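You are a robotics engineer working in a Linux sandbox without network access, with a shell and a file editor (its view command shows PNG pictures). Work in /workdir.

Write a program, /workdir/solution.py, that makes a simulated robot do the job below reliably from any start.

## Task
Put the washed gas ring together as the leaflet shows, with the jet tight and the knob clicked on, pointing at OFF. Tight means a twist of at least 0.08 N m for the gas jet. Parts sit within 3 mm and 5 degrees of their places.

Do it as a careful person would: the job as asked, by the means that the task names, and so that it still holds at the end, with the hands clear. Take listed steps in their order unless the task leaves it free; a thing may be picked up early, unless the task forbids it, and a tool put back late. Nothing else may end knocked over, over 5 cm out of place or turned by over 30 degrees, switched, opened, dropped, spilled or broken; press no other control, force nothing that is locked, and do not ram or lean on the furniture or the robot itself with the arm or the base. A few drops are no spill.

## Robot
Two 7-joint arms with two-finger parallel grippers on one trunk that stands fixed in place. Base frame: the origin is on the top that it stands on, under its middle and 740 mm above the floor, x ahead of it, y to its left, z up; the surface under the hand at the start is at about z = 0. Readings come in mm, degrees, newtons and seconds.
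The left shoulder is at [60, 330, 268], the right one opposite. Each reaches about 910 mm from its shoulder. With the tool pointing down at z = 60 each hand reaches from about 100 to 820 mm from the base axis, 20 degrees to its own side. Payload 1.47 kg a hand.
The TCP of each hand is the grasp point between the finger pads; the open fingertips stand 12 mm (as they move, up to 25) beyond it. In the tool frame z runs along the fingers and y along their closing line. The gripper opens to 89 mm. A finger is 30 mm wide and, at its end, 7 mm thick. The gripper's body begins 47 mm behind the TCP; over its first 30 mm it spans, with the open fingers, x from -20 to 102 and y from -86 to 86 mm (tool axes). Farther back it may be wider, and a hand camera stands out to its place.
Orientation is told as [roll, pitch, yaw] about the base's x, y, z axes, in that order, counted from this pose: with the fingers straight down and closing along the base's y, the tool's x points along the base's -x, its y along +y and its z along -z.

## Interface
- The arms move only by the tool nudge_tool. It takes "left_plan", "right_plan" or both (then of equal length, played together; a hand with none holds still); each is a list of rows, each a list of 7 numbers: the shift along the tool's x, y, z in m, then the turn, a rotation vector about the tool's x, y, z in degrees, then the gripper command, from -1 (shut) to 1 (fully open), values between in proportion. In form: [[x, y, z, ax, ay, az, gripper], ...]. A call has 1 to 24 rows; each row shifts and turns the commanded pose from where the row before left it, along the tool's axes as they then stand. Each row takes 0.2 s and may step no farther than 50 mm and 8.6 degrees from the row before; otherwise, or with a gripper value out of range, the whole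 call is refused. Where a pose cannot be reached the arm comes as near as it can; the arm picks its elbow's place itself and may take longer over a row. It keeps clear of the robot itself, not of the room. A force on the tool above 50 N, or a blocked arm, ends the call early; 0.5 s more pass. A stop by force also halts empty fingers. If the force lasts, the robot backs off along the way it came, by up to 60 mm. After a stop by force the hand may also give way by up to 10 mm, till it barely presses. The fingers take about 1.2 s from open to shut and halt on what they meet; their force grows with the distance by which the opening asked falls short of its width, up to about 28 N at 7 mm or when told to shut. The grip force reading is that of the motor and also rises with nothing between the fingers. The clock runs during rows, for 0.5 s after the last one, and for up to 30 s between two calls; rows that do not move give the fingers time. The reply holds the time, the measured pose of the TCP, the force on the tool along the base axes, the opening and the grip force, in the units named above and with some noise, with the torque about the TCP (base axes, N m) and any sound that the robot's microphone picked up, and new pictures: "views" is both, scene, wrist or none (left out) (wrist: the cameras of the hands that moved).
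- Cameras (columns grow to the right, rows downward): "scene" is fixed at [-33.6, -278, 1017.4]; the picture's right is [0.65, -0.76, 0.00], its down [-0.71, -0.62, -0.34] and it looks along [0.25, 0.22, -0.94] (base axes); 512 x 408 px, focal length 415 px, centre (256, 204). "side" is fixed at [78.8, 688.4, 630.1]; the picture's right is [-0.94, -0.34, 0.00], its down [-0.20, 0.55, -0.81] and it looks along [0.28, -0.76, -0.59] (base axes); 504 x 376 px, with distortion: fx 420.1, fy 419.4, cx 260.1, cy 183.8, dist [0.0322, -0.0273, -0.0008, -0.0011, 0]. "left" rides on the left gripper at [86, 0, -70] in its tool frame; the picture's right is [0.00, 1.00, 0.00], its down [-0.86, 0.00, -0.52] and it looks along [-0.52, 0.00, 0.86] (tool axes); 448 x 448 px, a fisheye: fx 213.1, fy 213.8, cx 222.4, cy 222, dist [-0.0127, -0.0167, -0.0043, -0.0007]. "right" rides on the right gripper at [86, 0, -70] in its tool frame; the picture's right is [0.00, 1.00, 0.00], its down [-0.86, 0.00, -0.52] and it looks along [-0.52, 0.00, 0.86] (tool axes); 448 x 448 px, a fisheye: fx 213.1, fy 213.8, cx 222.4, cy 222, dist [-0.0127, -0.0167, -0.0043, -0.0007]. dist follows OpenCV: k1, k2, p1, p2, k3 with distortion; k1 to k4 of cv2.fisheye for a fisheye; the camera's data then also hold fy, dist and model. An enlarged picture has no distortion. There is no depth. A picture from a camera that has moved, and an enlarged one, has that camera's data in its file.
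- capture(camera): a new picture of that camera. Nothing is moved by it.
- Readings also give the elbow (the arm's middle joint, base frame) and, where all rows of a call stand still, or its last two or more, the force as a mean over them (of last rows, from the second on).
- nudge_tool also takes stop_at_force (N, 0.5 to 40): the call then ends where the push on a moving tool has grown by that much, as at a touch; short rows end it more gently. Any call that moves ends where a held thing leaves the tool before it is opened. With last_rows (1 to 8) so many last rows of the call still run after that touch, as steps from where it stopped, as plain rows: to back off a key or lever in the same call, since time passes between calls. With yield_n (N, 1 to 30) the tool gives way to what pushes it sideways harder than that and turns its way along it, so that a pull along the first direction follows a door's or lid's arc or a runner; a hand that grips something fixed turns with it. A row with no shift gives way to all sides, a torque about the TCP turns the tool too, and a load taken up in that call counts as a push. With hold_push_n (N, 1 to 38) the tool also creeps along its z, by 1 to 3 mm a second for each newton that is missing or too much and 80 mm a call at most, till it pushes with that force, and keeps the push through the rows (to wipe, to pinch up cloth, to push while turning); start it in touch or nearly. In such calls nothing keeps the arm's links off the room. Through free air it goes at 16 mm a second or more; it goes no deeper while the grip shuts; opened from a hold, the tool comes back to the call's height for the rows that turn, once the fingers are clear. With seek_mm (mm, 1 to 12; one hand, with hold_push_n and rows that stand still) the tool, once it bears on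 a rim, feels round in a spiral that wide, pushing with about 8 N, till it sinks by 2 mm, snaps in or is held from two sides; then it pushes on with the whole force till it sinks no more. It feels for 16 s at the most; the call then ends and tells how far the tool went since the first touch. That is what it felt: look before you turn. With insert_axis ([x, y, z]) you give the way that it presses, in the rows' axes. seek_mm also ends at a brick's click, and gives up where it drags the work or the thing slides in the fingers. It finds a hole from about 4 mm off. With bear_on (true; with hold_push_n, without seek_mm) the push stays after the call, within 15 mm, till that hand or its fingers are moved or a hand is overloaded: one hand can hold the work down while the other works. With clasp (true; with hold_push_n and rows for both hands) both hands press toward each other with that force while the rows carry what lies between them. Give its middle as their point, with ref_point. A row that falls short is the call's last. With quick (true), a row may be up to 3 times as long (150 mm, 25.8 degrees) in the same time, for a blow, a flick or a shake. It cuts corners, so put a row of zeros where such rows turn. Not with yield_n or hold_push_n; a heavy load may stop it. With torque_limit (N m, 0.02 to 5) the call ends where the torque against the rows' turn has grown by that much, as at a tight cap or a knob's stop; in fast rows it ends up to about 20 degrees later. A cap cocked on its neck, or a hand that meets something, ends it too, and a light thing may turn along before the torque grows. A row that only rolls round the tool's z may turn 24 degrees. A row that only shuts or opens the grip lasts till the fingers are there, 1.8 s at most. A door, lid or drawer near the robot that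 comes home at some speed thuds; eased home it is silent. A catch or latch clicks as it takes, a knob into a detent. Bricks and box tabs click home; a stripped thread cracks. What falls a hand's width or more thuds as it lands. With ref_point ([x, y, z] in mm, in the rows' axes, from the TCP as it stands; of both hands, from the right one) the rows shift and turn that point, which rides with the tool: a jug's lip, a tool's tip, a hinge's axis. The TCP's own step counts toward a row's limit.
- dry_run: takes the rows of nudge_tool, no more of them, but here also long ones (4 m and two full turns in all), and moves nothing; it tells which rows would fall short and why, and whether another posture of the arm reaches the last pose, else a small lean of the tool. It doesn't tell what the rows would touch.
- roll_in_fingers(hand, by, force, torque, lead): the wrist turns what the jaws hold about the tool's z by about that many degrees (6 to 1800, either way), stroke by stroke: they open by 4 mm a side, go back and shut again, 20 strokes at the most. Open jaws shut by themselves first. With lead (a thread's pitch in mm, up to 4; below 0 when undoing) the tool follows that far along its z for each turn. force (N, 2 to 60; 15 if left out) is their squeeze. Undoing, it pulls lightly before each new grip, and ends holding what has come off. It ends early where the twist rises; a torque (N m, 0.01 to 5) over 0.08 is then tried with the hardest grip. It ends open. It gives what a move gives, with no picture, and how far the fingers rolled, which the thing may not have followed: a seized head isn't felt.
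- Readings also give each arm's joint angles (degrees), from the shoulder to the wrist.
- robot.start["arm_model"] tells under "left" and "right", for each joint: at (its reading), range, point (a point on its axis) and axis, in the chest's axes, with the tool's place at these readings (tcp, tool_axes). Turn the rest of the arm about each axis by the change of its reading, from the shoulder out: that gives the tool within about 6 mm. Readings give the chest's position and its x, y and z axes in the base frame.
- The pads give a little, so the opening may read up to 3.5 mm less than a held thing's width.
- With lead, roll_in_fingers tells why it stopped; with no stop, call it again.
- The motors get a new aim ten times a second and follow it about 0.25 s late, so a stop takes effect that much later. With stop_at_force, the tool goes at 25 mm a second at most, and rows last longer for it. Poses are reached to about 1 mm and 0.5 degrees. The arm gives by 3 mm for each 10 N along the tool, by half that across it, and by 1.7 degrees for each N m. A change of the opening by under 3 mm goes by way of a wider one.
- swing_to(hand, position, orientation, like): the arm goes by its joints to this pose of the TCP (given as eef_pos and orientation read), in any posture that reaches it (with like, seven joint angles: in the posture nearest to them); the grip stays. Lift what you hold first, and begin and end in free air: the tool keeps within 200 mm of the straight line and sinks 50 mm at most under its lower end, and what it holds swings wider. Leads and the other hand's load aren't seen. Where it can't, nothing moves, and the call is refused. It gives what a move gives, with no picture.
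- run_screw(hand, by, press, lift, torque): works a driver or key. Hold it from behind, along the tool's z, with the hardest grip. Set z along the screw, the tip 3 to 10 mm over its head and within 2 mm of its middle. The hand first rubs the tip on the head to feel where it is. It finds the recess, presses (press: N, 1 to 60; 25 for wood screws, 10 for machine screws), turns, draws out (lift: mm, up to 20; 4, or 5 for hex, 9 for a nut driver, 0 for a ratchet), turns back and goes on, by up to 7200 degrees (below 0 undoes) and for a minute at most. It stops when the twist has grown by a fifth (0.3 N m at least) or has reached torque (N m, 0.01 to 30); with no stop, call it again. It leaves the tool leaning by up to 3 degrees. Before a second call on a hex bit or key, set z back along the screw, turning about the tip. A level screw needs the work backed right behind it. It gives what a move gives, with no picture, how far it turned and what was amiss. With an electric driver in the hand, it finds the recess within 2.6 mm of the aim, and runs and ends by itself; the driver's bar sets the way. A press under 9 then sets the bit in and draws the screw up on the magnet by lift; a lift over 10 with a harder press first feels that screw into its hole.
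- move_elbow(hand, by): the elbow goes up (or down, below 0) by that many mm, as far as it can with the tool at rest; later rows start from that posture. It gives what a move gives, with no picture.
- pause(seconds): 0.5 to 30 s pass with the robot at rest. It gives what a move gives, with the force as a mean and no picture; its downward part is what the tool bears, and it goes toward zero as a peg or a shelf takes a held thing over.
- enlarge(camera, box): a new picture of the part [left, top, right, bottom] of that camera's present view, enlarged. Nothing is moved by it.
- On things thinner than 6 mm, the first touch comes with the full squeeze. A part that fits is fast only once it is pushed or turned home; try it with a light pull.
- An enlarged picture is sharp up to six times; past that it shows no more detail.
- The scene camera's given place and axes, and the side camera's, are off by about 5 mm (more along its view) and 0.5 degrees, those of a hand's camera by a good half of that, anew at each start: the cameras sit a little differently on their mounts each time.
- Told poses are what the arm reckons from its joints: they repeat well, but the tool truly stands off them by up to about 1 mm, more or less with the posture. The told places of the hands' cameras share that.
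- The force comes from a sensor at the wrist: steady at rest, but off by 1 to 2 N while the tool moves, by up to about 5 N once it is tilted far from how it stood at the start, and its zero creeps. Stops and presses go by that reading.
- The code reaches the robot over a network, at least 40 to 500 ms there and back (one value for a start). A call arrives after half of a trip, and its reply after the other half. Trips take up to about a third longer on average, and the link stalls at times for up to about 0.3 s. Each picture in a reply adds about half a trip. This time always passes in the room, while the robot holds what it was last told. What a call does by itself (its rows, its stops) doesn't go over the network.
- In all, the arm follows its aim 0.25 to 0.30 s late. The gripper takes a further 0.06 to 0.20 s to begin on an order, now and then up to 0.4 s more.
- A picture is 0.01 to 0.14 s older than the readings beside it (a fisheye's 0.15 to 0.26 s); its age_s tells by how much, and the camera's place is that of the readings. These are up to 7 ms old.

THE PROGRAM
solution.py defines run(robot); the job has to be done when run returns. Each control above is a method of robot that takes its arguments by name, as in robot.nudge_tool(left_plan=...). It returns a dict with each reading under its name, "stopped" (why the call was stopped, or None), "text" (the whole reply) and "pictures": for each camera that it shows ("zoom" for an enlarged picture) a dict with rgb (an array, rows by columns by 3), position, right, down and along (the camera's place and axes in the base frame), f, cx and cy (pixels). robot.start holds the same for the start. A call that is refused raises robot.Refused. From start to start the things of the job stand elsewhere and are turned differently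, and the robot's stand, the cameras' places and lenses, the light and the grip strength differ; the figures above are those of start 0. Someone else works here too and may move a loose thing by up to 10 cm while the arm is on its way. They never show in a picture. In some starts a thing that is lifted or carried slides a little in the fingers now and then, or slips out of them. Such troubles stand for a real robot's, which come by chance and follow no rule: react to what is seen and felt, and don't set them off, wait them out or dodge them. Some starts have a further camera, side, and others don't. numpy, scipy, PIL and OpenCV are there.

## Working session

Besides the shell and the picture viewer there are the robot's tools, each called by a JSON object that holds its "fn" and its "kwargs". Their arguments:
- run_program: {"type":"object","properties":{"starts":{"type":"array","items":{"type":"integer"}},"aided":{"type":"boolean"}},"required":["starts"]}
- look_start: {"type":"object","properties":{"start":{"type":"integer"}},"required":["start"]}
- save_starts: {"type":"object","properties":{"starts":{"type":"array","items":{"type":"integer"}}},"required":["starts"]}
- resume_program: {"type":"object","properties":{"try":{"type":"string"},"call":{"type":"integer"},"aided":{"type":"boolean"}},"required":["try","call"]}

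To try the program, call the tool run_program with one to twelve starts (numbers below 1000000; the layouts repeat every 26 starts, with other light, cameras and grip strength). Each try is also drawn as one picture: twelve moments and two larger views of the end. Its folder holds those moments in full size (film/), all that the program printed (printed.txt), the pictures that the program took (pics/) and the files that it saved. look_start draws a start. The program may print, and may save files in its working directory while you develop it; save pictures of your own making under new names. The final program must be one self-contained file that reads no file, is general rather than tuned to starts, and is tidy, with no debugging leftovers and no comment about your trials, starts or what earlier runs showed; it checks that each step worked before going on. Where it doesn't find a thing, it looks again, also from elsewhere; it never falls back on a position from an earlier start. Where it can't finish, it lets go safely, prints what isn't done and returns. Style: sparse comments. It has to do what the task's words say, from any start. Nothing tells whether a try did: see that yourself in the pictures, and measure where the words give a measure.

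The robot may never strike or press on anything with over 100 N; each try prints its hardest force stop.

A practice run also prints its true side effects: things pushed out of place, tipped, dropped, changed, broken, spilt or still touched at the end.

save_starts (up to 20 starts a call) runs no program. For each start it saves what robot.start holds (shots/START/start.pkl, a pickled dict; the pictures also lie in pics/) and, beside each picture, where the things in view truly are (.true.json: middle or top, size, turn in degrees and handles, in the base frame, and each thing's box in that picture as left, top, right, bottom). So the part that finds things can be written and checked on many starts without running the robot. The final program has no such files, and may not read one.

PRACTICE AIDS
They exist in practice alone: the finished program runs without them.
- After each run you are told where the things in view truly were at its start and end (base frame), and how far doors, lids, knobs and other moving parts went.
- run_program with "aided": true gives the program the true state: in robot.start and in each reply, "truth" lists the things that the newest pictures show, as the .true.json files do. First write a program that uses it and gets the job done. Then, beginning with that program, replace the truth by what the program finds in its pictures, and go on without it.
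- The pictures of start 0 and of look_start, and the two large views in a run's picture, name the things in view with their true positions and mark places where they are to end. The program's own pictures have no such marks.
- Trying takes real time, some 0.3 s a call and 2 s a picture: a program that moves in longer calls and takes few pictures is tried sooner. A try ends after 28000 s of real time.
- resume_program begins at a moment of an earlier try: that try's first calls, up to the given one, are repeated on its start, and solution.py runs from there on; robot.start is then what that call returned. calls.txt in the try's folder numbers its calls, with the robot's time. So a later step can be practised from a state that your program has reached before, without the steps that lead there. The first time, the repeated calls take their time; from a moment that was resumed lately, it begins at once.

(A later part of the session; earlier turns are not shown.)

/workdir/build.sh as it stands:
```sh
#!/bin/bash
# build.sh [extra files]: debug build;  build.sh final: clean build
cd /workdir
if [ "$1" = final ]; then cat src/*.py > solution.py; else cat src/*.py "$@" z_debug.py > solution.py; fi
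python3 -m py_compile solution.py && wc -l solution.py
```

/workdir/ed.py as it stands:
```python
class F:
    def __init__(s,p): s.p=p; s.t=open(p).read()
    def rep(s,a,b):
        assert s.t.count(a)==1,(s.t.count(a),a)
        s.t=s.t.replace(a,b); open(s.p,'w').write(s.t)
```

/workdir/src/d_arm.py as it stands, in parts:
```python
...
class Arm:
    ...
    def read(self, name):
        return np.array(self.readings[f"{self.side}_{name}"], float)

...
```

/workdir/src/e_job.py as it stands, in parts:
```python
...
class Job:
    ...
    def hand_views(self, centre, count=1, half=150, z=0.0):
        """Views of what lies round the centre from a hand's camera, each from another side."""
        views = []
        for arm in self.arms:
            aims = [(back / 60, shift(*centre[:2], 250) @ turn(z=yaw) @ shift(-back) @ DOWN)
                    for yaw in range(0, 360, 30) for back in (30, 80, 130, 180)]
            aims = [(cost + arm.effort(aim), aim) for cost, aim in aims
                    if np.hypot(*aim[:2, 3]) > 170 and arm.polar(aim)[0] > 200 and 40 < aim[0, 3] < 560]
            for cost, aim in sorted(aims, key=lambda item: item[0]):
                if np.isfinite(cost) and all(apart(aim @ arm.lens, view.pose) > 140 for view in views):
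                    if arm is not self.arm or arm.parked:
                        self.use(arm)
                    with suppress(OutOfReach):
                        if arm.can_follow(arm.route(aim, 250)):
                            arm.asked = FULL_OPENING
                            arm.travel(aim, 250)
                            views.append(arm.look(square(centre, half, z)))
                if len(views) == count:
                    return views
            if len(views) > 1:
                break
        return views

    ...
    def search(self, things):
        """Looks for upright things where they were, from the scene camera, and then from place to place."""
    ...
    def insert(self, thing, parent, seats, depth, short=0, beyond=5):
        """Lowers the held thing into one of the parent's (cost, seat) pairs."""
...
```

{"fn": "run_program", "kwargs": {"starts": [424,425,426,428,430,434,435,437,438,442,444,463]}}

```text
start 424: the program ran to its end; ended at 685 s after 392 calls; force stops 0; side effects: none; picture: runs/052_start424/film.png
truly, at the start (base frame, mm): spill dish middle [418.0, 73.0, 10.0], turned 86.0 degrees; mixing tube middle [155.0, 45.0, 15.0], turned -143.0 degrees; burner head middle [443.0, -363.0, 12.0], turned -81.0 degrees; flame ring middle [258.0, 46.0, 6.0], turned -77.0 degrees; ring cover middle [304.0, -364.0, 7.0], turned -172.0 degrees; inner crown middle [169.0, -352.0, 8.0], turned 93.0 degrees; flame cap middle [127.0, -208.0, 8.0], turned -7.0 degrees; pot support middle [332.0, -483.0, 47.0], turned -93.0 degrees; pot support middle [378.0, -485.0, 47.0], turned -93.0 degrees; pot support middle [424.0, -488.0, 47.0], turned -93.0 degrees; pot support middle [470.0, -490.0, 47.0], turned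 -93.0 degrees; gas jet middle [218.0, -41.0, 10.0], turned 95.0 degrees; gas knob middle [220.0, -189.0, 13.0], turned 15.0 degrees; gas ring body middle [402.0, -175.0, 38.0], turned -90.0 degrees; leaflet middle [634.0, -175.0, 133.0], turned -90.0 degrees; blue draining holder middle [401.0, -490.0, 16.0], turned -93.0 degrees
truly, at the end (base frame, mm): spill dish middle [413.0, -175.0, 68.0], turned -4.0 degrees; mixing tube middle [412.0, -175.0, 79.0], turned 152.0 degrees; burner head middle [413.0, -175.0, 86.0], turned -50.0 degrees; flame ring middle [413.0, -175.0, 93.0], turned -121.0 degrees; ring cover middle [413.0, -175.0, 101.0], turned -142.0 degrees; inner crown middle [412.0, -175.0, 100.0], turned 118.0 degrees; flame cap middle [412.0, -175.0, 110.0], turned -50.0 degrees; pot support middle [364.0, -223.0, 92.0], turned -135.0 degrees; pot support middle [364.0, -127.0, 92.0], turned 135.0 degrees; pot support middle [460.0, -223.0, 92.0], turned -45.0 degrees; pot support middle [460.0, -127.0, 92.0], turned 45.0 degrees; gas jet middle [412.0, -175.0, 74.0], turned 64.0 degrees; gas knob middle [300.0, -175.0, 73.0], turned -90.0 degrees; blue roasting pan middle [380.0, 565.0, 26.0], turned -90.0 degrees; salt grinding ring middle [113.0, -717.0, 8.0], turned -90.0 degrees; mill spindle middle [188.0, -797.0, 88.0], turned -90.0 degrees
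The gas ring is together.

start 425: the program ran to its end; ended at 714 s after 404 calls; force stops 0; side effects: none; picture: runs/052_start425/film.png
truly, at the start (base frame, mm): spill dish middle [379.0, 67.0, 10.0], turned -71.0 degrees; mixing tube middle [108.0, -435.0, 15.0], turned 18.0 degrees; burner head middle [468.0, -361.0, 12.0], turned -87.0 degrees; flame ring middle [186.0, 105.0, 6.0], turned -84.0 degrees; ring cover middle [235.0, -362.0, 7.0], turned -84.0 degrees; inner crown middle [353.0, -343.0, 8.0], turned -27.0 degrees; flame cap middle [162.0, -224.0, 8.0], turned 114.0 degrees; pot support middle [379.0, -485.0, 47.0], turned -93.0 degrees; pot support middle [425.0, -488.0, 47.0], turned -93.0 degrees; pot support middle [471.0, -491.0, 47.0], turned -93.0 degrees; pot support middle [517.0, -493.0, 47.0], turned -93.0 degrees; gas jet middle [182.0, -76.0, 10.0], turned -4.0 degrees; gas knob middle [185.0, -12.0, 13.0], turned 67.0 degrees; blue draining holder middle [448.0, -493.0, 16.0], turned -93.0 degrees; mill collar middle [313.0, -617.0, 10.0], turned -90.0 degrees; clear mill barrel middle [328.0, -703.0, 35.0], turned -90.0 degrees
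truly, at the end (base frame, mm): spill dish middle [413.0, -174.0, 68.0], turned -130.0 degrees; mixing tube middle [413.0, -175.0, 79.0], turned 92.0 degrees; burner head middle [413.0, -175.0, 86.0], turned -60.0 degrees; flame ring middle [413.0, -175.0, 93.0], turned -144.0 degrees; ring cover middle [413.0, -175.0, 101.0], turned -53.0 degrees; inner crown middle [413.0, -176.0, 100.0], turned 2.0 degrees; flame cap middle [413.0, -175.0, 110.0], turned 84.0 degrees; pot support middle [364.0, -223.0, 92.0], turned -135.0 degrees; pot support middle [364.0, -127.0, 92.0], turned 135.0 degrees; pot support middle [459.0, -223.0, 92.0], turned -45.0 degrees; pot support middle [460.0, -127.0, 92.0], turned 45.0 degrees; gas jet middle [412.0, -175.0, 74.0], turned -37.0 degrees; gas knob middle [300.0, -175.0, 73.0], turned -90.0 degrees; blue roasting pan middle [380.0, 565.0, 26.0], turned -90.0 degrees; salt grinding ring middle [113.0, -717.0, 8.0], turned -90.0 degrees; mill spindle middle [188.0, -797.0, 88.0], turned -90.0 degrees
Trying again: the gas jet is not where it was.
The gas ring is together.

start 426: the program ran to its end; ended at 864 s after 446 calls; force stops 0; side effects: none; picture: runs/052_start426/film.png
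truly, at the start (base frame, mm): spill dish middle [441.0, -132.0, 10.0], turned -88.0 degrees; mixing tube middle [109.0, -464.0, 15.0], turned -40.0 degrees; burner head middle [466.0, -554.0, 12.0], turned -93.0 degrees; flame ring middle [283.0, -69.0, 6.0], turned 111.0 degrees; ring cover middle [111.0, -572.0, 7.0], turned 174.0 degrees; inner crown middle [219.0, -380.0, 8.0], turned -75.0 degrees; flame cap middle [221.0, -559.0, 8.0], turned 172.0 degrees; pot support middle [275.0, -665.0, 47.0], turned -92.0 degrees; pot support middle [321.0, -667.0, 47.0], turned -92.0 degrees; pot support middle [367.0, -668.0, 47.0], turned -92.0 degrees; pot support middle [413.0, -669.0, 47.0], turned -92.0 degrees; gas jet middle [158.0, -320.0, 10.0], turned 103.0 degrees; gas knob middle [202.0, -212.0, 13.0], turned -110.0 degrees; foil-wrapped potato middle [343.0, 54.0, 24.0], turned 12.0 degrees; potato rack middle [508.0, 97.0, 28.0], turned -90.0 degrees; top nut middle [130.0, -837.0, 9.0], turned -90.0 degrees
truly, at the end (base frame, mm): spill dish middle [413.0, -375.0, 68.0], turned -147.0 degrees; mixing tube middle [413.0, -375.0, 79.0], turned 20.0 degrees; burner head middle [413.0, -375.0, 86.0], turned -62.0 degrees; flame ring middle [413.0, -374.0, 93.0], turned 51.0 degrees; ring cover middle [413.0, -375.0, 101.0], turned -126.0 degrees; inner crown middle [412.0, -374.0, 100.0], turned -45.0 degrees; flame cap middle [413.0, -374.0, 110.0], turned -143.0 degrees; pot support middle [364.0, -423.0, 92.0], turned -135.0 degrees; pot support middle [364.0, -327.0, 92.0], turned 135.0 degrees; pot support middle [459.0, -423.0, 92.0], turned -45.0 degrees; pot support middle [460.0, -327.0, 92.0], turned 45.0 degrees; gas jet middle [412.0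, -375.0, 74.0], turned 57.0 degrees; gas knob middle [300.0, -375.0, 73.0], turned -90.0 degrees; top nut middle [130.0, -837.0, 9.0], turned -90.0 degrees; white mill head middle [218.0, -823.0, 17.0], turned -90.0 degrees; blue roasting pan middle [380.0, 365.0, 26.0], turned -90.0 degrees
Trying again: the gas jet is not where it was.
The gas ring is together.

start 428: the program ran to its end; ended at 816 s after 452 calls; force stops 0; side effects: none; picture: runs/052_start428/film.png
truly, at the start (base frame, mm): spill dish middle [359.0, 269.0, 10.0], turned 102.0 degrees; mixing tube middle [156.0, -218.0, 15.0], turned -123.0 degrees; burner head middle [399.0, -206.0, 12.0], turned -83.0 degrees; flame ring middle [198.0, 211.0, 6.0], turned -100.0 degrees; ring cover middle [257.0, -204.0, 7.0], turned 174.0 degrees; inner crown middle [140.0, 46.0, 8.0], turned -71.0 degrees; flame cap middle [66.0, -179.0, 8.0], turned 94.0 degrees; pot support middle [172.0, -317.0, 47.0], turned -99.0 degrees; pot support middle [218.0, -324.0, 47.0], turned -99.0 degrees; pot support middle [263.0, -331.0, 47.0], turned -99.0 degrees; pot support middle [309.0, -338.0, 47.0], turned -99.0 degrees; gas jet middle [156.0, 112.0, 10.0], turned 41.0 degrees; gas knob middle [28.0, 120.0, 13.0], turned 136.0 degrees; gas ring body middle [352.0, -25.0, 38.0], turned -90.0 degrees; foil-wrapped potato middle [293.0, 404.0, 24.0], turned 12.0 degrees; leaflet middle [584.0, -25.0, 133.0], turned -90.0 degrees
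truly, at the end (base frame, mm): spill dish middle [362.0, -26.0, 68.0], turned 87.0 degrees; mixing tube middle [362.0, -25.0, 79.0], turned -151.0 degrees; burner head middle [362.0, -24.0, 86.0], turned -53.0 degrees; flame ring middle [363.0, -25.0, 93.0], turned -145.0 degrees; ring cover middle [362.0, -25.0, 101.0], turned -171.0 degrees; inner crown middle [362.0, -25.0, 100.0], turned -121.0 degrees; flame cap middle [362.0, -24.0, 110.0], turned 19.0 degrees; pot support middle [314.0, -72.0, 92.0], turned -135.0 degrees; pot support middle [314.0, 23.0, 92.0], turned 135.0 degrees; pot support middle [410.0, -73.0, 92.0], turned -45.0 degrees; pot support middle [410.0, 23.0, 92.0], turned 45.0 degrees; gas jet middle [362.0, -25.0, 74.0], turned 11.0 degrees; gas knob middle [250.0, -25.0, 73.0], turned -90.0 degrees; mill spindle middle [138.0, -647.0, 88.0], turned -90.0 degrees; foil-wrapped potato middle [293.0, 490.0, 24.0], turned 6.0 degrees; blue roasting pan middle [330.0, 715.0, 26.0], turned -90.0 degrees
Trying again: the inner crown is not where it was.
The gas ring is together.

start 430: the program ran to its end; ended at 697 s after 408 calls; force stops 0; side effects: none; picture: runs/052_start430/film.png
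truly, at the start (base frame, mm): spill dish middle [391.0, 232.0, 10.0], turned -94.0 degrees; mixing tube middle [160.0, -68.0, 15.0], turned -53.0 degrees; burner head middle [381.0, -208.0, 12.0], turned -85.0 degrees; flame ring middle [215.0, 163.0, 6.0], turned 156.0 degrees; ring cover middle [227.0, -209.0, 7.0], turned -101.0 degrees; inner crown middle [97.0, -22.0, 8.0], turned 98.0 degrees; flame cap middle [47.0, -226.0, 8.0], turned 120.0 degrees; pot support middle [201.0, -337.0, 47.0], turned -87.0 degrees; pot support middle [247.0, -335.0, 47.0], turned -87.0 degrees; pot support middle [293.0, -332.0, 47.0], turned -87.0 degrees; pot support middle [339.0, -330.0, 47.0], turned -87.0 degrees; gas jet middle [53.0, 93.0, 10.0], turned -125.0 degrees; gas knob middle [133.0, 46.0, 13.0], turned 68.0 degrees; gas ring body middle [352.0, -25.0, 38.0], turned -90.0 degrees; leaflet middle [584.0, -25.0, 133.0], turned -90.0 degrees; blue draining holder middle [270.0, -337.0, 16.0], turned -87.0 degrees
truly, at the end (base frame, mm): spill dish middle [362.0, -25.0, 68.0], turned -93.0 degrees; mixing tube middle [362.0, -24.0, 79.0], turned -57.0 degrees; burner head middle [363.0, -25.0, 86.0], turned -59.0 degrees; flame ring middle [363.0, -25.0, 93.0], turned 110.0 degrees; ring cover middle [363.0, -25.0, 101.0], turned -70.0 degrees; inner crown middle [363.0, -25.0, 100.0], turned 68.0 degrees; flame cap middle [362.0, -25.0, 110.0], turned 45.0 degrees; pot support middle [314.0, -73.0, 93.0], turned -135.0 degrees; pot support middle [314.0, 23.0, 92.0], turned 135.0 degrees; pot support middle [410.0, -73.0, 92.0], turned -45.0 degrees; pot support middle [410.0, 23.0, 92.0], turned 45.0 degrees; gas jet middle [362.0, -25.0, 74.0], turned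 174.0 degrees; gas knob middle [250.0, -25.0, 73.0], turned -90.0 degrees; mill spindle middle [138.0, -647.0, 88.0], turned -90.0 degrees; foil-wrapped potato middle [293.0, 490.0, 24.0], turned 6.0 degrees; blue roasting pan middle [330.0, 715.0, 26.0], turned -90.0 degrees
Trying again: the inner crown is not where it was.
The gas ring is together.

start 434: the program ran to its end; ended at 697 s after 441 calls; force stops 0; side effects: none; picture: runs/052_start434/film.png
truly, at the start (base frame, mm): spill dish middle [395.0, 270.0, 10.0], turned -84.0 degrees; mixing tube middle [170.0, -16.0, 15.0], turned -41.0 degrees; burner head middle [406.0, -202.0, 12.0], turned -84.0 degrees; flame ring middle [233.0, 180.0, 6.0], turned 106.0 degrees; ring cover middle [260.0, -208.0, 7.0], turned -87.0 degrees; inner crown middle [101.0, -153.0, 8.0], turned 97.0 degrees; flame cap middle [115.0, -229.0, 8.0], turned -170.0 degrees; pot support middle [247.0, -319.0, 47.0], turned -93.0 degrees; pot support middle [293.0, -321.0, 47.0], turned -93.0 degrees; pot support middle [338.0, -324.0, 47.0], turned -93.0 degrees; pot support middle [384.0, -327.0, 47.0], turned -93.0 degrees; gas jet middle [118.0, -47.0, 10.0], turned 98.0 degrees; gas knob middle [55.0, 122.0, 13.0], turned 176.0 degrees; gas ring body middle [352.0, -25.0, 38.0], turned -90.0 degrees; leaflet middle [588.0, 13.0, 133.0], turned -90.0 degrees; blue draining holder middle [315.0, -326.0, 16.0], turned -93.0 degrees
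truly, at the end (base frame, mm): spill dish middle [362.0, -25.0, 68.0], turned -83.0 degrees; mixing tube middle [362.0, -25.0, 79.0], turned -57.0 degrees; burner head middle [362.0, -25.0, 86.0], turned -54.0 degrees; flame ring middle [363.0, -25.0, 93.0], turned 60.0 degrees; ring cover middle [363.0, -25.0, 101.0], turned -72.0 degrees; inner crown middle [362.0, -25.0, 100.0], turned 21.0 degrees; flame cap middle [362.0, -24.0, 110.0], turned 145.0 degrees; pot support middle [314.0, -73.0, 92.0], turned -135.0 degrees; pot support middle [314.0, 23.0, 92.0], turned 135.0 degrees; pot support middle [410.0, -72.0, 92.0], turned -45.0 degrees; pot support middle [410.0, 23.0, 92.0], turned 45.0 degrees; gas jet middle [362.0, -25.0, 74.0], turned 68.0 degrees; gas knob middle [250.0, -25.0, 73.0], turned -90.0 degrees; mill spindle middle [138.0, -647.0, 88.0], turned -90.0 degrees; foil-wrapped potato middle [293.0, 490.0, 24.0], turned 6.0 degrees; spindle holder middle [138.0, -715.0, 9.0], turned -90.0 degrees
The gas ring is together.

start 435: the program ran to its end; ended at 851 s after 449 calls; force stops 0; side effects: none; picture: runs/052_start435/film.png
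truly, at the start (base frame, mm): spill dish middle [436.0, 187.0, 10.0], turned -90.0 degrees; mixing tube middle [92.0, -40.0, 15.0], turned 62.0 degrees; burner head middle [534.0, -317.0, 12.0], turned 168.0 degrees; flame ring middle [285.0, 222.0, 6.0], turned -103.0 degrees; ring cover middle [332.0, -205.0, 7.0], turned -97.0 degrees; inner crown middle [190.0, -25.0, 8.0], turned -87.0 degrees; flame cap middle [134.0, 185.0, 8.0], turned 88.0 degrees; pot support middle [204.0, -317.0, 47.0], turned -99.0 degrees; pot support middle [250.0, -325.0, 47.0], turned -99.0 degrees; pot support middle [295.0, -332.0, 47.0], turned -99.0 degrees; pot support middle [341.0, -340.0, 47.0], turned -99.0 degrees; gas jet middle [237.0, 100.0, 10.0], turned -105.0 degrees; gas knob middle [100.0, 21.0, 13.0], turned -147.0 degrees; gas ring body middle [402.0, -25.0, 38.0], turned -90.0 degrees; foil-wrapped potato middle [343.0, 404.0, 24.0], turned 12.0 degrees; foil-wrapped potato middle [233.0, 404.0, 24.0], turned -10.0 degrees
truly, at the end (base frame, mm): spill dish middle [413.0, -25.0, 68.0], turned -165.0 degrees; mixing tube middle [412.0, -25.0, 79.0], turned 62.0 degrees; burner head middle [412.0, -25.0, 86.0], turned -148.0 degrees; flame ring middle [413.0, -25.0, 93.0], turned -133.0 degrees; ring cover middle [413.0, -25.0, 101.0], turned -83.0 degrees; inner crown middle [412.0, -25.0, 100.0], turned -116.0 degrees; flame cap middle [412.0, -24.0, 110.0], turned 43.0 degrees; pot support middle [364.0, -73.0, 92.0], turned -135.0 degrees; pot support middle [364.0, 23.0, 92.0], turned 135.0 degrees; pot support middle [460.0, -73.0, 92.0], turned -45.0 degrees; pot support middle [460.0, 22.0, 92.0], turned 45.0 degrees; gas jet middle [412.0,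 -25.0, 74.0], turned -134.0 degrees; gas knob middle [300.0, -25.0, 73.0], turned -90.0 degrees; foil-wrapped potato middle [343.0, 490.0, 24.0], turned 6.0 degrees; mill spindle middle [188.0, -647.0, 88.0], turned -90.0 degrees; blue roasting pan middle [380.0, 715.0, 26.0], turned -90.0 degrees
The gas ring is together.

start 437: the program ran to its end; ended at 1475 s after 685 calls; force stops 0; side effects: none; picture: runs/052_start437/film.png
truly, at the start (base frame, mm): spill dish middle [346.0, 211.0, 10.0], turned -81.0 degrees; mixing tube middle [85.0, 5.0, 15.0], turned 159.0 degrees; burner head middle [371.0, -214.0, 12.0], turned -89.0 degrees; flame ring middle [193.0, 177.0, 6.0], turned 176.0 degrees; ring cover middle [241.0, -212.0, 7.0], turned -86.0 degrees; inner crown middle [152.0, -15.0, 8.0], turned -169.0 degrees; flame cap middle [56.0, -217.0, 8.0], turned 27.0 degrees; pot support middle [211.0, -328.0, 47.0], turned -86.0 degrees; pot support middle [257.0, -325.0, 47.0], turned -86.0 degrees; pot support middle [303.0, -322.0, 47.0], turned -86.0 degrees; pot support middle [349.0, -319.0, 47.0], turned -86.0 degrees; gas jet middle [165.0, 53.0, 10.0], turned 24.0 degrees; gas knob middle [84.0, 98.0, 13.0], turned 21.0 degrees; blue draining holder middle [280.0, -327.0, 16.0], turned -86.0 degrees; gas ring body middle [352.0, -25.0, 38.0], turned -90.0 degrees; leaflet middle [584.0, -25.0, 133.0], turned -90.0 degrees
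truly, at the end (base frame, mm): spill dish middle [362.0, -26.0, 68.0], turned -110.0 degrees; mixing tube middle [363.0, -25.0, 79.0], turned 76.0 degrees; burner head middle [363.0, -26.0, 86.0], turned -70.0 degrees; flame ring middle [362.0, -25.0, 93.0], turned 162.0 degrees; ring cover middle [363.0, -25.0, 101.0], turned -100.0 degrees; inner crown middle [362.0, -25.0, 100.0], turned 162.0 degrees; flame cap middle [362.0, -25.0, 110.0], turned -3.0 degrees; pot support middle [314.0, -73.0, 92.0], turned -135.0 degrees; pot support middle [313.0, 22.0, 92.0], turned 135.0 degrees; pot support middle [410.0, -73.0, 92.0], turned -45.0 degrees; pot support middle [410.0, 23.0, 92.0], turned 45.0 degrees; gas jet middle [362.0, -25.0, 74.0], turned 10.0 degrees; gas knob middle [250.0, -25.0, 73.0], turned -90.0 degrees; mill spindle middle [138.0, -647.0, 88.0], turned -90.0 degrees; mill spring middle [138.0, -694.0, 19.0], turned -90.0 degrees; foil-wrapped potato middle [293.0, 490.0, 24.0], turned 6.0 degrees
Trying again: the right arm was stopped (stopped in row 9 (right hand): the held thing left the tool; the commanded pose is now the measured one).
Trying again: the right arm was stopped (stopped in row 8 (right hand): the held thing left the tool; the commanded pose is now the measured one).
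Trying again: the right arm was stopped (stopped in row 12 (right hand): the held thing left the tool; the commanded pose is now the measured one).
Trying again: the right arm was stopped (stopped in row 10 (right hand): the held thing left the tool; the commanded pose is now the measured one).
The gas ring is together.

start 438: the program ran to its end; ended at 796 s after 411 calls; force stops 0; side effects: none; picture: runs/052_start438/film.png
truly, at the start (base frame, mm): spill dish middle [365.0, 220.0, 10.0], turned 158.0 degrees; mixing tube middle [83.0, 138.0, 15.0], turned 113.0 degrees; burner head middle [377.0, -223.0, 12.0], turned -97.0 degrees; flame ring middle [203.0, 246.0, 6.0], turned -173.0 degrees; ring cover middle [248.0, -219.0, 7.0], turned -89.0 degrees; inner crown middle [81.0, -63.0, 8.0], turned 91.0 degrees; flame cap middle [106.0, -205.0, 8.0], turned 169.0 degrees; pot support middle [207.0, -329.0, 47.0], turned -93.0 degrees; pot support middle [253.0, -331.0, 47.0], turned -93.0 degrees; pot support middle [299.0, -333.0, 47.0], turned -93.0 degrees; pot support middle [345.0, -335.0, 47.0], turned -93.0 degrees; gas jet middle [223.0, 128.0, 10.0], turned 127.0 degrees; gas knob middle [164.0, 134.0, 13.0], turned -14.0 degrees; gas ring body middle [352.0, -25.0, 38.0], turned -90.0 degrees; leaflet middle [584.0, -25.0, 133.0], turned -90.0 degrees; blue draining holder middle [276.0, -336.0, 16.0], turned -93.0 degrees
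truly, at the end (base frame, mm): spill dish middle [363.0, -25.0, 68.0], turned 145.0 degrees; mixing tube middle [362.0, -25.0, 79.0], turned 54.0 degrees; burner head middle [362.0, -26.0, 86.0], turned -67.0 degrees; flame ring middle [363.0, -25.0, 93.0], turned 142.0 degrees; ring cover middle [362.0, -25.0, 101.0], turned -75.0 degrees; inner crown middle [362.0, -25.0, 100.0], turned 94.0 degrees; flame cap middle [362.0, -25.0, 110.0], turned 155.0 degrees; pot support middle [314.0, -73.0, 92.0], turned -135.0 degrees; pot support middle [314.0, 23.0, 92.0], turned 135.0 degrees; pot support middle [410.0, -73.0, 92.0], turned -45.0 degrees; pot support middle [410.0, 23.0, 92.0], turned 45.0 degrees; gas jet middle [362.0, -25.0, 74.0], turned 98.0 degrees; gas knob middle [250.0, -25.0, 73.0], turned -90.0 degrees; mill spindle middle [138.0, -647.0, 88.0], turned -90.0 degrees; foil-wrapped potato middle [293.0, 490.0, 24.0], turned 6.0 degrees; blue roasting pan middle [330.0, 715.0, 26.0], turned -90.0 degrees
The gas ring is together.

start 442: the program ran to its end; ended at 693 s after 413 calls; force stops 0; side effects: none; picture: runs/052_start442/film.png
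truly, at the start (base frame, mm): spill dish middle [453.0, 150.0, 10.0], turned -88.0 degrees; mixing tube middle [257.0, 91.0, 15.0], turned -151.0 degrees; burner head middle [466.0, -260.0, 12.0], turned -86.0 degrees; flame ring middle [267.0, 232.0, 6.0], turned -88.0 degrees; ring cover middle [316.0, -265.0, 7.0], turned -90.0 degrees; inner crown middle [229.0, -367.0, 8.0], turned 1.0 degrees; flame cap middle [123.0, -212.0, 8.0], turned 114.0 degrees; pot support middle [296.0, -389.0, 47.0], turned -85.0 degrees; pot support middle [342.0, -385.0, 47.0], turned -85.0 degrees; pot support middle [387.0, -381.0, 47.0], turned -85.0 degrees; pot support middle [433.0, -377.0, 47.0], turned -85.0 degrees; gas jet middle [215.0, 7.0, 10.0], turned -77.0 degrees; gas knob middle [103.0, 8.0, 13.0], turned 134.0 degrees; gas ring body middle [402.0, -75.0, 38.0], turned -90.0 degrees; leaflet middle [640.0, -92.0, 133.0], turned -90.0 degrees; blue draining holder middle [365.0, -387.0, 16.0], turned -85.0 degrees
truly, at the end (base frame, mm): spill dish middle [411.0, -75.0, 68.0], turned -104.0 degrees; mixing tube middle [413.0, -75.0, 79.0], turned 164.0 degrees; burner head middle [412.0, -75.0, 86.0], turned -57.0 degrees; flame ring middle [412.0, -75.0, 93.0], turned -133.0 degrees; ring cover middle [413.0, -75.0, 101.0], turned -60.0 degrees; inner crown middle [412.0, -75.0, 100.0], turned 91.0 degrees; flame cap middle [413.0, -75.0, 110.0], turned 84.0 degrees; pot support middle [364.0, -123.0, 92.0], turned -135.0 degrees; pot support middle [364.0, -27.0, 92.0], turned 135.0 degrees; pot support middle [460.0, -123.0, 92.0], turned -45.0 degrees; pot support middle [460.0, -27.0, 92.0], turned 45.0 degrees; gas jet middle [412.0, -75.0, 74.0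], turned -107.0 degrees; gas knob middle [300.0, -75.0, 73.0], turned -90.0 degrees; blue roasting pan middle [380.0, 665.0, 26.0], turned -90.0 degrees; mill spindle middle [188.0, -697.0, 88.0], turned -90.0 degrees; foil-wrapped potato middle [343.0, 440.0, 24.0], turned 6.0 degrees
The gas ring is together.

start 444: the program ran to its end; ended at 879 s after 433 calls; force stops 0; side effects: none; picture: runs/052_start444/film.png
truly, at the start (base frame, mm): spill dish middle [445.0, 131.0, 10.0], turned -85.0 degrees; mixing tube middle [213.0, -132.0, 15.0], turned -84.0 degrees; burner head middle [451.0, -268.0, 12.0], turned -70.0 degrees; flame ring middle [283.0, 155.0, 6.0], turned -91.0 degrees; ring cover middle [254.0, -276.0, 7.0], turned -103.0 degrees; inner crown middle [175.0, 144.0, 8.0], turned 38.0 degrees; flame cap middle [83.0, -66.0, 8.0], turned 99.0 degrees; pot support middle [292.0, -394.0, 47.0], turned -88.0 degrees; pot support middle [338.0, -393.0, 47.0], turned -88.0 degrees; pot support middle [384.0, -392.0, 47.0], turned -88.0 degrees; pot support middle [430.0, -390.0, 47.0], turned -88.0 degrees; gas jet middle [157.0, 7.0, 10.0], turned -40.0 degrees; gas knob middle [191.0, 67.0, 13.0], turned -97.0 degrees; gas ring body middle [402.0, -75.0, 38.0], turned -90.0 degrees; blue draining holder middle [361.0, -396.0, 16.0], turned -88.0 degrees; leaflet middle [634.0, -75.0, 133.0], turned -90.0 degrees
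truly, at the end (base frame, mm): spill dish middle [413.0, -74.0, 68.0], turned 180.0 degrees; mixing tube middle [412.0, -75.0, 79.0], turned -83.0 degrees; burner head middle [412.0, -75.0, 86.0], turned -41.0 degrees; flame ring middle [412.0, -75.0, 93.0], turned -136.0 degrees; ring cover middle [413.0, -74.0, 101.0], turned -72.0 degrees; inner crown middle [413.0, -75.0, 100.0], turned -21.0 degrees; flame cap middle [413.0, -75.0, 110.0], turned 67.0 degrees; pot support middle [364.0, -123.0, 92.0], turned -135.0 degrees; pot support middle [364.0, -27.0, 92.0], turned 135.0 degrees; pot support middle [460.0, -123.0, 92.0], turned -45.0 degrees; pot support middle [460.0, -27.0, 92.0], turned 45.0 degrees; gas jet middle [412.0, -75.0, 74.0], turned -84.0 degrees; gas knob middle [300.0, -75.0, 73.0], turned -90.0 degrees; blue roasting pan middle [380.0, 665.0, 26.0], turned -90.0 degrees; mill spindle middle [188.0, -697.0, 88.0], turned -90.0 degrees; foil-wrapped potato middle [343.0, 440.0, 24.0], turned 6.0 degrees
Trying again: the spill dish is not where it was.
Trying again: the right arm was stopped (stopped in row 9 (right hand): the held thing left the tool; the commanded pose is now the measured one).
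Trying again: the right arm was stopped (stopped in row 16 (right hand): the held thing left the tool; the commanded pose is now the measured one).
The gas ring is together.

start 463: the program ran to its end; ended at 797 s after 424 calls; force stops 0; side effects: none; picture: runs/052_start463/film.png
truly, at the start (base frame, mm): spill dish middle [346.0, 211.0, 10.0], turned -81.0 degrees; mixing tube middle [85.0, 5.0, 15.0], turned 159.0 degrees; burner head middle [371.0, -214.0, 12.0], turned -89.0 degrees; flame ring middle [193.0, 177.0, 6.0], turned 176.0 degrees; ring cover middle [241.0, -212.0, 7.0], turned -86.0 degrees; inner crown middle [152.0, -15.0, 8.0], turned -169.0 degrees; flame cap middle [56.0, -217.0, 8.0], turned 27.0 degrees; pot support middle [211.0, -328.0, 47.0], turned -86.0 degrees; pot support middle [257.0, -325.0, 47.0], turned -86.0 degrees; pot support middle [303.0, -322.0, 47.0], turned -86.0 degrees; pot support middle [349.0, -319.0, 47.0], turned -86.0 degrees; gas jet middle [165.0, 53.0, 10.0], turned 24.0 degrees; gas knob middle [84.0, 98.0, 13.0], turned 21.0 degrees; gas ring body middle [352.0, -25.0, 38.0], turned -90.0 degrees; leaflet middle [584.0, -25.0, 133.0], turned -90.0 degrees; blue draining holder middle [280.0, -327.0, 16.0], turned -86.0 degrees
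truly, at the end (base frame, mm): spill dish middle [363.0, -24.0, 68.0], turned -21.0 degrees; mixing tube middle [362.0, -25.0, 79.0], turned 145.0 degrees; burner head middle [362.0, -25.0, 86.0], turned -59.0 degrees; flame ring middle [363.0, -25.0, 93.0], turned 131.0 degrees; ring cover middle [362.0, -24.0, 101.0], turned -70.0 degrees; inner crown middle [362.0, -25.0, 100.0], turned 161.0 degrees; flame cap middle [362.0, -26.0, 110.0], turned -3.0 degrees; pot support middle [314.0, -73.0, 92.0], turned -135.0 degrees; pot support middle [314.0, 23.0, 92.0], turned 135.0 degrees; pot support middle [410.0, -73.0, 92.0], turned -45.0 degrees; pot support middle [410.0, 23.0, 92.0], turned 45.0 degrees; gas jet middle [362.0, -25.0, 74.0], turned -5.0 degrees; gas knob middle [250.0, -25.0, 73.0], turned -90.0 degrees; mill spindle middle [138.0, -647.0, 88.0], turned -90.0 degrees; foil-wrapped potato middle [293.0, 490.0, 24.0], turned 6.0 degrees; blue roasting pan middle [330.0, 715.0, 26.0], turned -90.0 degrees
The gas ring is together.
```

```bash
cd /workdir; python3 - <<'E'
import re,glob,numpy as np
for f in sorted(glob.glob('runs/052_*/log.txt')):
    L=open(f).read().split('\n'); big=[]; low=999
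    for i,l in enumerate(L):
        m=re.search(r"\]\s+(nudge_tool|move_elbow|swing_to) (\w) (\d+) (\{.*?\})? ?\[(.*?)\] \[.*?\] F \[(.*?)\].* E (\d+)",l)
        if m:
            F=np.linalg.norm(np.array(m.group(6).split(),float)); low=min(low,int(m.group(7)))
            if F>9 and 'hold_push' not in (m.group(4) or ''): big.append((l[:11],round(F),m.group(5)))
    print(f.split('/')[1],'low elbow',low,'bring_out',[re.search(r'bring_out (.*?)\[',l).group(1) for l in L if '> bring_out' in l],'left calib',sum('> calibrate' in l for l in L)-1,big)
    for i,l in enumerate(L):
        if 'TROUBLE in take' in l and 'not where' in l:
            was=next(x for x in L[i:] if '> back_off' in x); now=next(x for x in L[i:] if '> take' in x)
            print('    ',was[13:70],'->',now[13:70])
E
```

```text
052_start424 low elbow 425 bring_out ['inner crown', 'flame cap'] left calib 0 []
052_start425 low elbow 426 bring_out ['mixing tube', 'flame cap'] left calib 0 [('[348  627.4', 11, ' 353.8 -116.1  131.9')]
     > back_off gas jet[181.75 -76.23   0.    -0.     0.    -0 -> > take gas jet[105.29 -25.14   0.     0.     0.    -0.  ]
052_start426 low elbow 446 bring_out ['gas jet', 'gas jet', 'mixing tube', 'inner crown', 'gas knob'] left calib 0 [('[313  636.8', 10, ' 471.4 -315.9  132.4'), ('[363  731.0', 9, ' 353.3 -315.9  132.9')]
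     > back_off gas jet[ 158.59 -315.75    0.      0.      0.  -> > take gas jet[ 218.3  -297.91    0.      0.      0.     
052_start428 low elbow 420 bring_out ['mixing tube', 'flame cap', 'pot support', 'pot support'] left calib 0 []
     > back_off inner crown[139.77  45.41   0.    -0.     0.   -> > take inner crown[177.14  96.49   0.     0.     0.     0
052_start430 low elbow 397 bring_out ['inner crown', 'flame cap', 'pot support'] left calib 0 []
     > back_off inner crown[ 97.48 -21.84   0.     0.     0.   -> > take inner crown[  79.49 -104.06    0.      0.      0. 
052_start434 low elbow 296 bring_out ['flame cap', 'gas knob'] left calib 0 [('[315  524.5', 10, '421.8  34.  132.7')]
052_start435 low elbow 429 bring_out ['mixing tube', 'pot support', 'gas knob', 'gas knob'] left calib 0 [('[131  350.2', 12, '413.  -25.   97.7'), ('[327  658.3', 9, '353.2  34.9 132.1'), ('[376  737.2', 12, '354.1 -83.7 132.9')]
052_start437 low elbow 201 bring_out ['mixing tube', 'mixing tube', 'mixing tube', 'mixing tube', 'flame cap', 'pot support', 'pot support', 'pot support', 'pot support'] left calib 0 [('[450  953.6', 12, '420.7 -83.5 132.2'), ('[552 1183.2', 11, ' 373.2 -212.    18.7')]
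052_start438 low elbow 430 bring_out ['inner crown', 'flame cap', 'pot support'] left calib 0 [('[285  586.6', 12, '420.6  34.3 131.8'), ('[309  626.0', 10, '420.1 -83.9 132. '), ('[382  745.9', 12, '302.4 -84.3 132.1')]
052_start442 low elbow 416 bring_out ['inner crown', 'flame cap', 'gas knob'] left calib 0 [('[286  517.5', 9, '470.4 -16.8 132.4'), ('[336  587.0', 9, '352.7 -15.4 132.6')]
052_start444 low elbow 450 bring_out [] left calib 0 [('[329  702.3', 10, '470.7 -14.1 132.1')]
     > back_off spill dish[444.69 132.64   0.    -0.    -0.    -> > take spill dish[432.58 202.47   0.     0.     0.     0.
052_start463 low elbow 421 bring_out ['mixing tube', 'flame cap', 'pot support'] left calib 0 [('[344  659.4', 10, '303.5  34.5 132.1')]
```

```bash
cd /workdir; python3 - <<'E'
import re
for run,lim in (('052_start437',380),('052_start434',380)):
    L=open(f'runs/{run}/log.txt').read().split('\n'); print(run)
    for i,l in enumerate(L):
        m=re.search(r" E (\d+) \|",l)
        if m and int(m.group(1))<lim:
            ctx=next(x for x in L[i::-1] if re.match(r'\[.*?\] > ',x))
            print('  ',re.sub(r'T \[.*?\]','',l)[:150],'<<',ctx[13:50])
E
grep -E "> (bring_out|take|set_down|lower|trace|make_out|rake)|TOOK|TROUBLE in (take|ins|set)|< (take|make_out|lower)" runs/052_start435/log.txt | tail -16 | cut -c1-170; echo;  grep -E "> (bring_out|take|set_down|lower|trace|make_out|rake)|TOOK|TROUBLE in (take|ins|set)|< (take|make_out|lower)" runs/052_start426/log.txt | grep jet | cut -c1-170
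```

```text
052_start437
   [ 32   90.6]    nudge_tool r 23  [  61.7 -534.8  250.7] [ 0.1  0.  90.1] F [ 0.1 -0.4  0.2]  w 88.8 E 201 |  << > hand_views [  61.54 -355.02]
   [ 35   96.5]    nudge_tool r 11  [ 255.9 -380.6  250.7] [  0.2   0.  120.1] F [ 0.  -0.2  0.1]  w 88.8 E 329 |  << > hand_views [ 241.54 -355.02]
   [177  477.3]    nudge_tool r 13 {'stop_at_force': 5} [169.6 247.9  27.4] [ -1.7  65.  -19.1] F [ 1.2 -2.1  5.9]  w 27.3 E 378 |  << > lower mixing tube[148.57 254.37   9
   [178  481.6]    nudge_tool r 1  [169.6 248.   26.2] [ -1.7  65.  -19.1] F [ 1.6 -1.4  3.5]  w 34.3 E 377 |  << > release mixing tube[148.63 254.32  
   [579 1243.4]    nudge_tool r 3 {'stop_at_force': 10} [241.2 200.3  39. ] [-0.1 44.7  9.4] F [ 0.4 -1.1  2.5]  w 71.6 E 375 |  << > choose . .
   [582 1249.3]    nudge_tool r 6 {'stop_at_force': 8} [240.  200.6  26.9] [ 0.1 42.8 10.1] F [ 0.3 -1.1  2.5]  w 71.6 E 376 |  << > choose . .
   [583 1251.4]    nudge_tool r 1  [240.  200.5  27.2] [ 0.2 42.7 10.2] F [-0.1 -1.2  2.6]  w 62.1 E 376 |  << > choose . .
052_start434
   [226  404.1]    nudge_tool r 3  [ 104.8 -152.6   87.7] [  0.   -0.2 -75.2] F [-0.7 -0.3 -0.2]  w 62.4 E 296 |  << > choose . .
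   [229  406.5]    nudge_tool r 4 {'stop_at_force': 10} [ 101.  -153.3   41.2] [  0.1  -0.2 -75.2] F [-0.3 -0.1  0.2]  w 62.4 E 314 |  << > choose . .
   [231  409.8]    nudge_tool r 2  [ 101.  -153.2   41.3] [  0.1  -0.1 -75.2] F [-0.4  0.   0.2]  w 62.4 E 314 |  << > choose . .
   [232  411.2]    nudge_tool r 4 {'stop_at_force': 8} [ 100.9 -152.7   32.5] [  0.1  -0.2 -75.2] F [-0.5  0.2  0.3]  w 62.4 E 320 |  << > choose . .
   [233  412.7]    nudge_tool r 1  [ 100.8 -152.6   32.7] [ -0.1   0.1 -75.2] F [-0.3 -0.1  0.7]  w 49.6 E 318 |  << > choose . .
   [234  414.7]    nudge_tool r 2  [ 100.4 -152.8   43. ] [ -0.1   0.2 -75.2] F [-0.3 -0.1 -0.8]  w 49.6 E 315 |  << > choose . .
[392  763.0]    TOOK gas knob w 36 z 5.3 tool tilt 15 part tilt 2
[392  763.0] > set_down gas knob[ 99.03  20.96   9.46  -1.15   1.44 -57.02]
[396  768.6] > lower gas knob[134.43 184.59  10.63  -0.05   0.03 -40.2 ] .
[400  776.7] < lower gas knob[134.13 184.29   0.     0.     0.   -40.2 ] = None
[401  777.9] > take gas knob[134.13 184.29   0.     0.     0.   -40.2 ] .
[402  777.9] < take gas knob[134.13 184.29   0.     0.     0.   -40.2 ] = False
[402  777.9] > bring_out gas knob[134.13 184.29   0.     0.     0.   -40.2 ]
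[403  779.3] > take gas knob[134.13 184.29   0.     0.     0.   -40.2 ] .
[415  793.9] < take gas knob[133.83 183.93   9.65  -0.71   0.71 -40.4 ] = True
[415  793.9]    TOOK gas knob w 36 z 5.3 tool tilt 0 part tilt 1
[415  793.9] > set_down gas knob[133.83 183.93   9.65  -0.71   0.71 -40.4 ]
[419  798.7] > lower gas knob[285.98 222.43  11.57  -0.06  -0.11 -40.4 ] .
[423  806.5] < lower gas knob[285.78 221.83   0.     0.     0.   -40.4 ] = None
[424  807.7] > take gas knob[285.78 221.83   0.     0.     0.   -40.4 ] .
[435  823.2] < take gas knob[285.62 222.34   9.07   0.48   0.66 -40.57] = True
[435  823.2]    TOOK gas knob w 11.6 z 13.5 tool tilt 0 part tilt 1

[ 51  118.1] > take gas jet[ 158.59 -315.75    0.      0.      0.     -0.  ] .
[ 51  118.1] < take gas jet[ 158.59 -315.75    0.      0.      0.     -0.  ] = False
[ 51  118.1] > bring_out gas jet[ 158.59 -315.75    0.      0.      0.     -0.  ]
[ 52  119.3] > take gas jet[ 158.59 -315.75    0.      0.      0.     -0.  ] .
[ 55  127.3] ! TROUBLE in take the gas jet is not where it was
[ 61  136.0] > take gas jet[ 218.3  -297.91    0.      0.      0.     -0.  ] .
[ 61  136.0] < take gas jet[ 218.3  -297.91    0.      0.      0.     -0.  ] = False
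[ 61  136.0] > bring_out gas jet[ 218.3  -297.91    0.      0.      0.     -0.  ]
[ 62  137.2] > take gas jet[ 218.3  -297.91    0.      0.      0.     -0.  ] .
[ 73  159.2] < take gas jet[ 217.97 -298.26    9.19    0.04   -0.03    0.  ] = True
[ 73  159.2]    TOOK gas jet w 17.6 z 11 tool tilt 15 part tilt 0
[ 73  159.2] > set_down gas jet[ 217.97 -298.26    9.19    0.04   -0.03    0.  ]
[ 77  165.6] > lower gas jet[ 440.76 -133.26   10.26   -0.25   -0.08   -0.18] .
[ 81  174.9] < lower gas jet[ 440.73 -132.62    0.      0.      0.     -0.21] = None
[ 82  176.2] > take gas jet[ 440.73 -132.62    0.      0.      0.     -0.21] .
[ 93  189.3] < take gas jet[ 440.42 -133.24    8.77   -0.4    -0.03   -0.22] = True
[ 93  189.3]    TOOK gas jet w 17.6 z 3 tool tilt 0 part tilt 0
```

```bash
cd /workdir; python3 - <<'E'
import re,glob,numpy as np
rows=[];allv=[]
for f in sorted(glob.glob('runs/04[0-9]_*/log.txt')+glob.glob('runs/05*/log.txt')+glob.glob('runs/03[4-9]_*/log.txt')):
    ctx=''
    for l in open(f):
        if re.match(r'\[.*?\] > ',l): ctx=l[13:40].strip()
        m=re.search(r"\]\s+(nudge_tool|swing_to) (\w) (\d+) (\{.*?\})? ?\[(.*?)\] \[(.*?)\] F .* E (-?\d+) \|",l)
        if m and ctx.startswith('> hand_views'):
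            p=np.array(m.group(5).split(),float); o=np.array(m.group(6).split(),float); s=np.array([60,-330 if m.group(2)=='r' else 330])
            d=p[:2]-s; h=np.degrees(np.arctan2(d[1],d[0]))
            allv.append((np.hypot(*d),int(m.group(7))))
            if int(m.group(7))<300: rows.append((int(m.group(7)),f.split('/')[1],m.group(2),round(np.hypot(*d)),round(h),round(p[2]),round((o[2]-h)%360)))
for r in sorted(rows)[:25]: print(r)
a=np.array(allv)
for lo,hi in ((0,220),(220,240),(240,260),(260,300),(300,400),(400,700)):
    b=a[(a[:,0]>=lo)&(a[:,0]<hi),1]
    if len(b): print(lo,hi,len(b),np.percentile(b,[0,5,25,50]).round())
E
```

```text
(201, '052_start437', 'r', 205, -90, 251, 180)
(211, '041_start1119', 'r', 254, -85, 250, 265)
(214, '041_start1119', 'r', 272, -84, 251, 234)
(222, '041_start1119', 'r', 227, -72, 251, 282)
(234, '041_start1119', 'r', 322, -93, 250, 213)
(240, '041_start1119', 'r', 263, -91, 250, 241)
(243, '048_start352', 'r', 204, -63, 250, 183)
(243, '048_start352', 'r', 206, -63, 250, 183)
(249, '041_start1119', 'r', 226, -22, 250, 232)
(250, '041_start1119', 'r', 226, -22, 251, 233)
(251, '048_start352', 'r', 223, -54, 250, 189)
(259, '041_start1119', 'r', 217, -86, 250, 176)
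(263, '041_start1119', 'r', 282, -93, 251, 153)
(264, '041_start1119', 'r', 205, -79, 250, 139)
(265, '041_start1119', 'r', 356, -74, 250, 224)
(281, '048_start352', 'r', 278, 53, 251, 247)
(284, '041_start1119', 'r', 207, -68, 250, 218)
(289, '048_start352', 'r', 466, 26, 250, 274)
(292, '048_start352', 'r', 426, 32, 250, 239)
(292, '048_start352', 'r', 467, 26, 250, 260)
(293, '041_start1119', 'r', 369, -44, 250, 314)
0 220 171 [201. 330. 420. 440.]
220 240 86 [222. 346. 443. 454.]
240 260 43 [211. 378. 420. 482.]
260 300 104 [214. 356. 489. 516.]
300 400 470 [234. 423. 533. 548.]
400 700 816 [289. 411. 514. 556.]
```

```bash
cd /workdir; python3 - <<'E'
import sys; sys.path.insert(0,'/workdir')
from ed import F
f=F('src/e_job.py')
f.rep('''                    if arm is not self.arm or arm.parked:
''','''                    if arm is not self.arm or arm.parked or arm.read("elbow")[2] < 350:
''')
E
./build.sh final; cp solution.py clean_053.py; awk 'length>120{print FILENAME": "FNR}' solution.py; grep -n "open(\|pickle\|truth\|DEBUG" solution.py; diff clean_051.py solution.py
```

```text
1657 solution.py
1029a1030,1031
> POST = COLUMN * (30, 30, 1)
> POST_FOOT = np.r_[COLUMN[COLUMN[:, 2] < 50] * (51, 51, 1), grid([-112, -29, 96], [76, 29, 111], 9)]  # and its plate
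1097c1099
<         return np.concatenate([self.terrain(thing), *bases, COLUMN * (30, 30, 1), carry(self.body.pose, FENCE.hull)])
---
>         return np.concatenate([self.terrain(thing), *bases, POST, POST_FOOT, carry(self.body.pose, FENCE.hull)])
1122c1124
<         top, hang = 85, 35
---
>         top, hang = POST_FOOT[:, 2].max(), 35
1133c1135
<         way = arm.low_route(goal, carry(thing.local, thing.part.hull), self.terrain(thing))
---
>         way = arm.low_route(goal, carry(thing.local, thing.part.hull), np.r_[self.terrain(thing), POST_FOOT])
1182c1184
<                     if arm is not self.arm or arm.parked:
---
>                     if arm is not self.arm or arm.parked or arm.read("elbow")[2] < 350:
1367a1370
>             self.tried.append(was @ grasp)
1371c1374,1376
<             if alike(was, thing.pose, 6) and np.isfinite(arm.strain(goal)) and arm.can_follow([goal]):
---
>             if not alike(was, thing.pose, 6):
>                 self.tried.pop()
>             elif np.isfinite(arm.strain(goal)) and arm.can_follow([goal]):
1375d1379
<         self.tried.append(goal)
```

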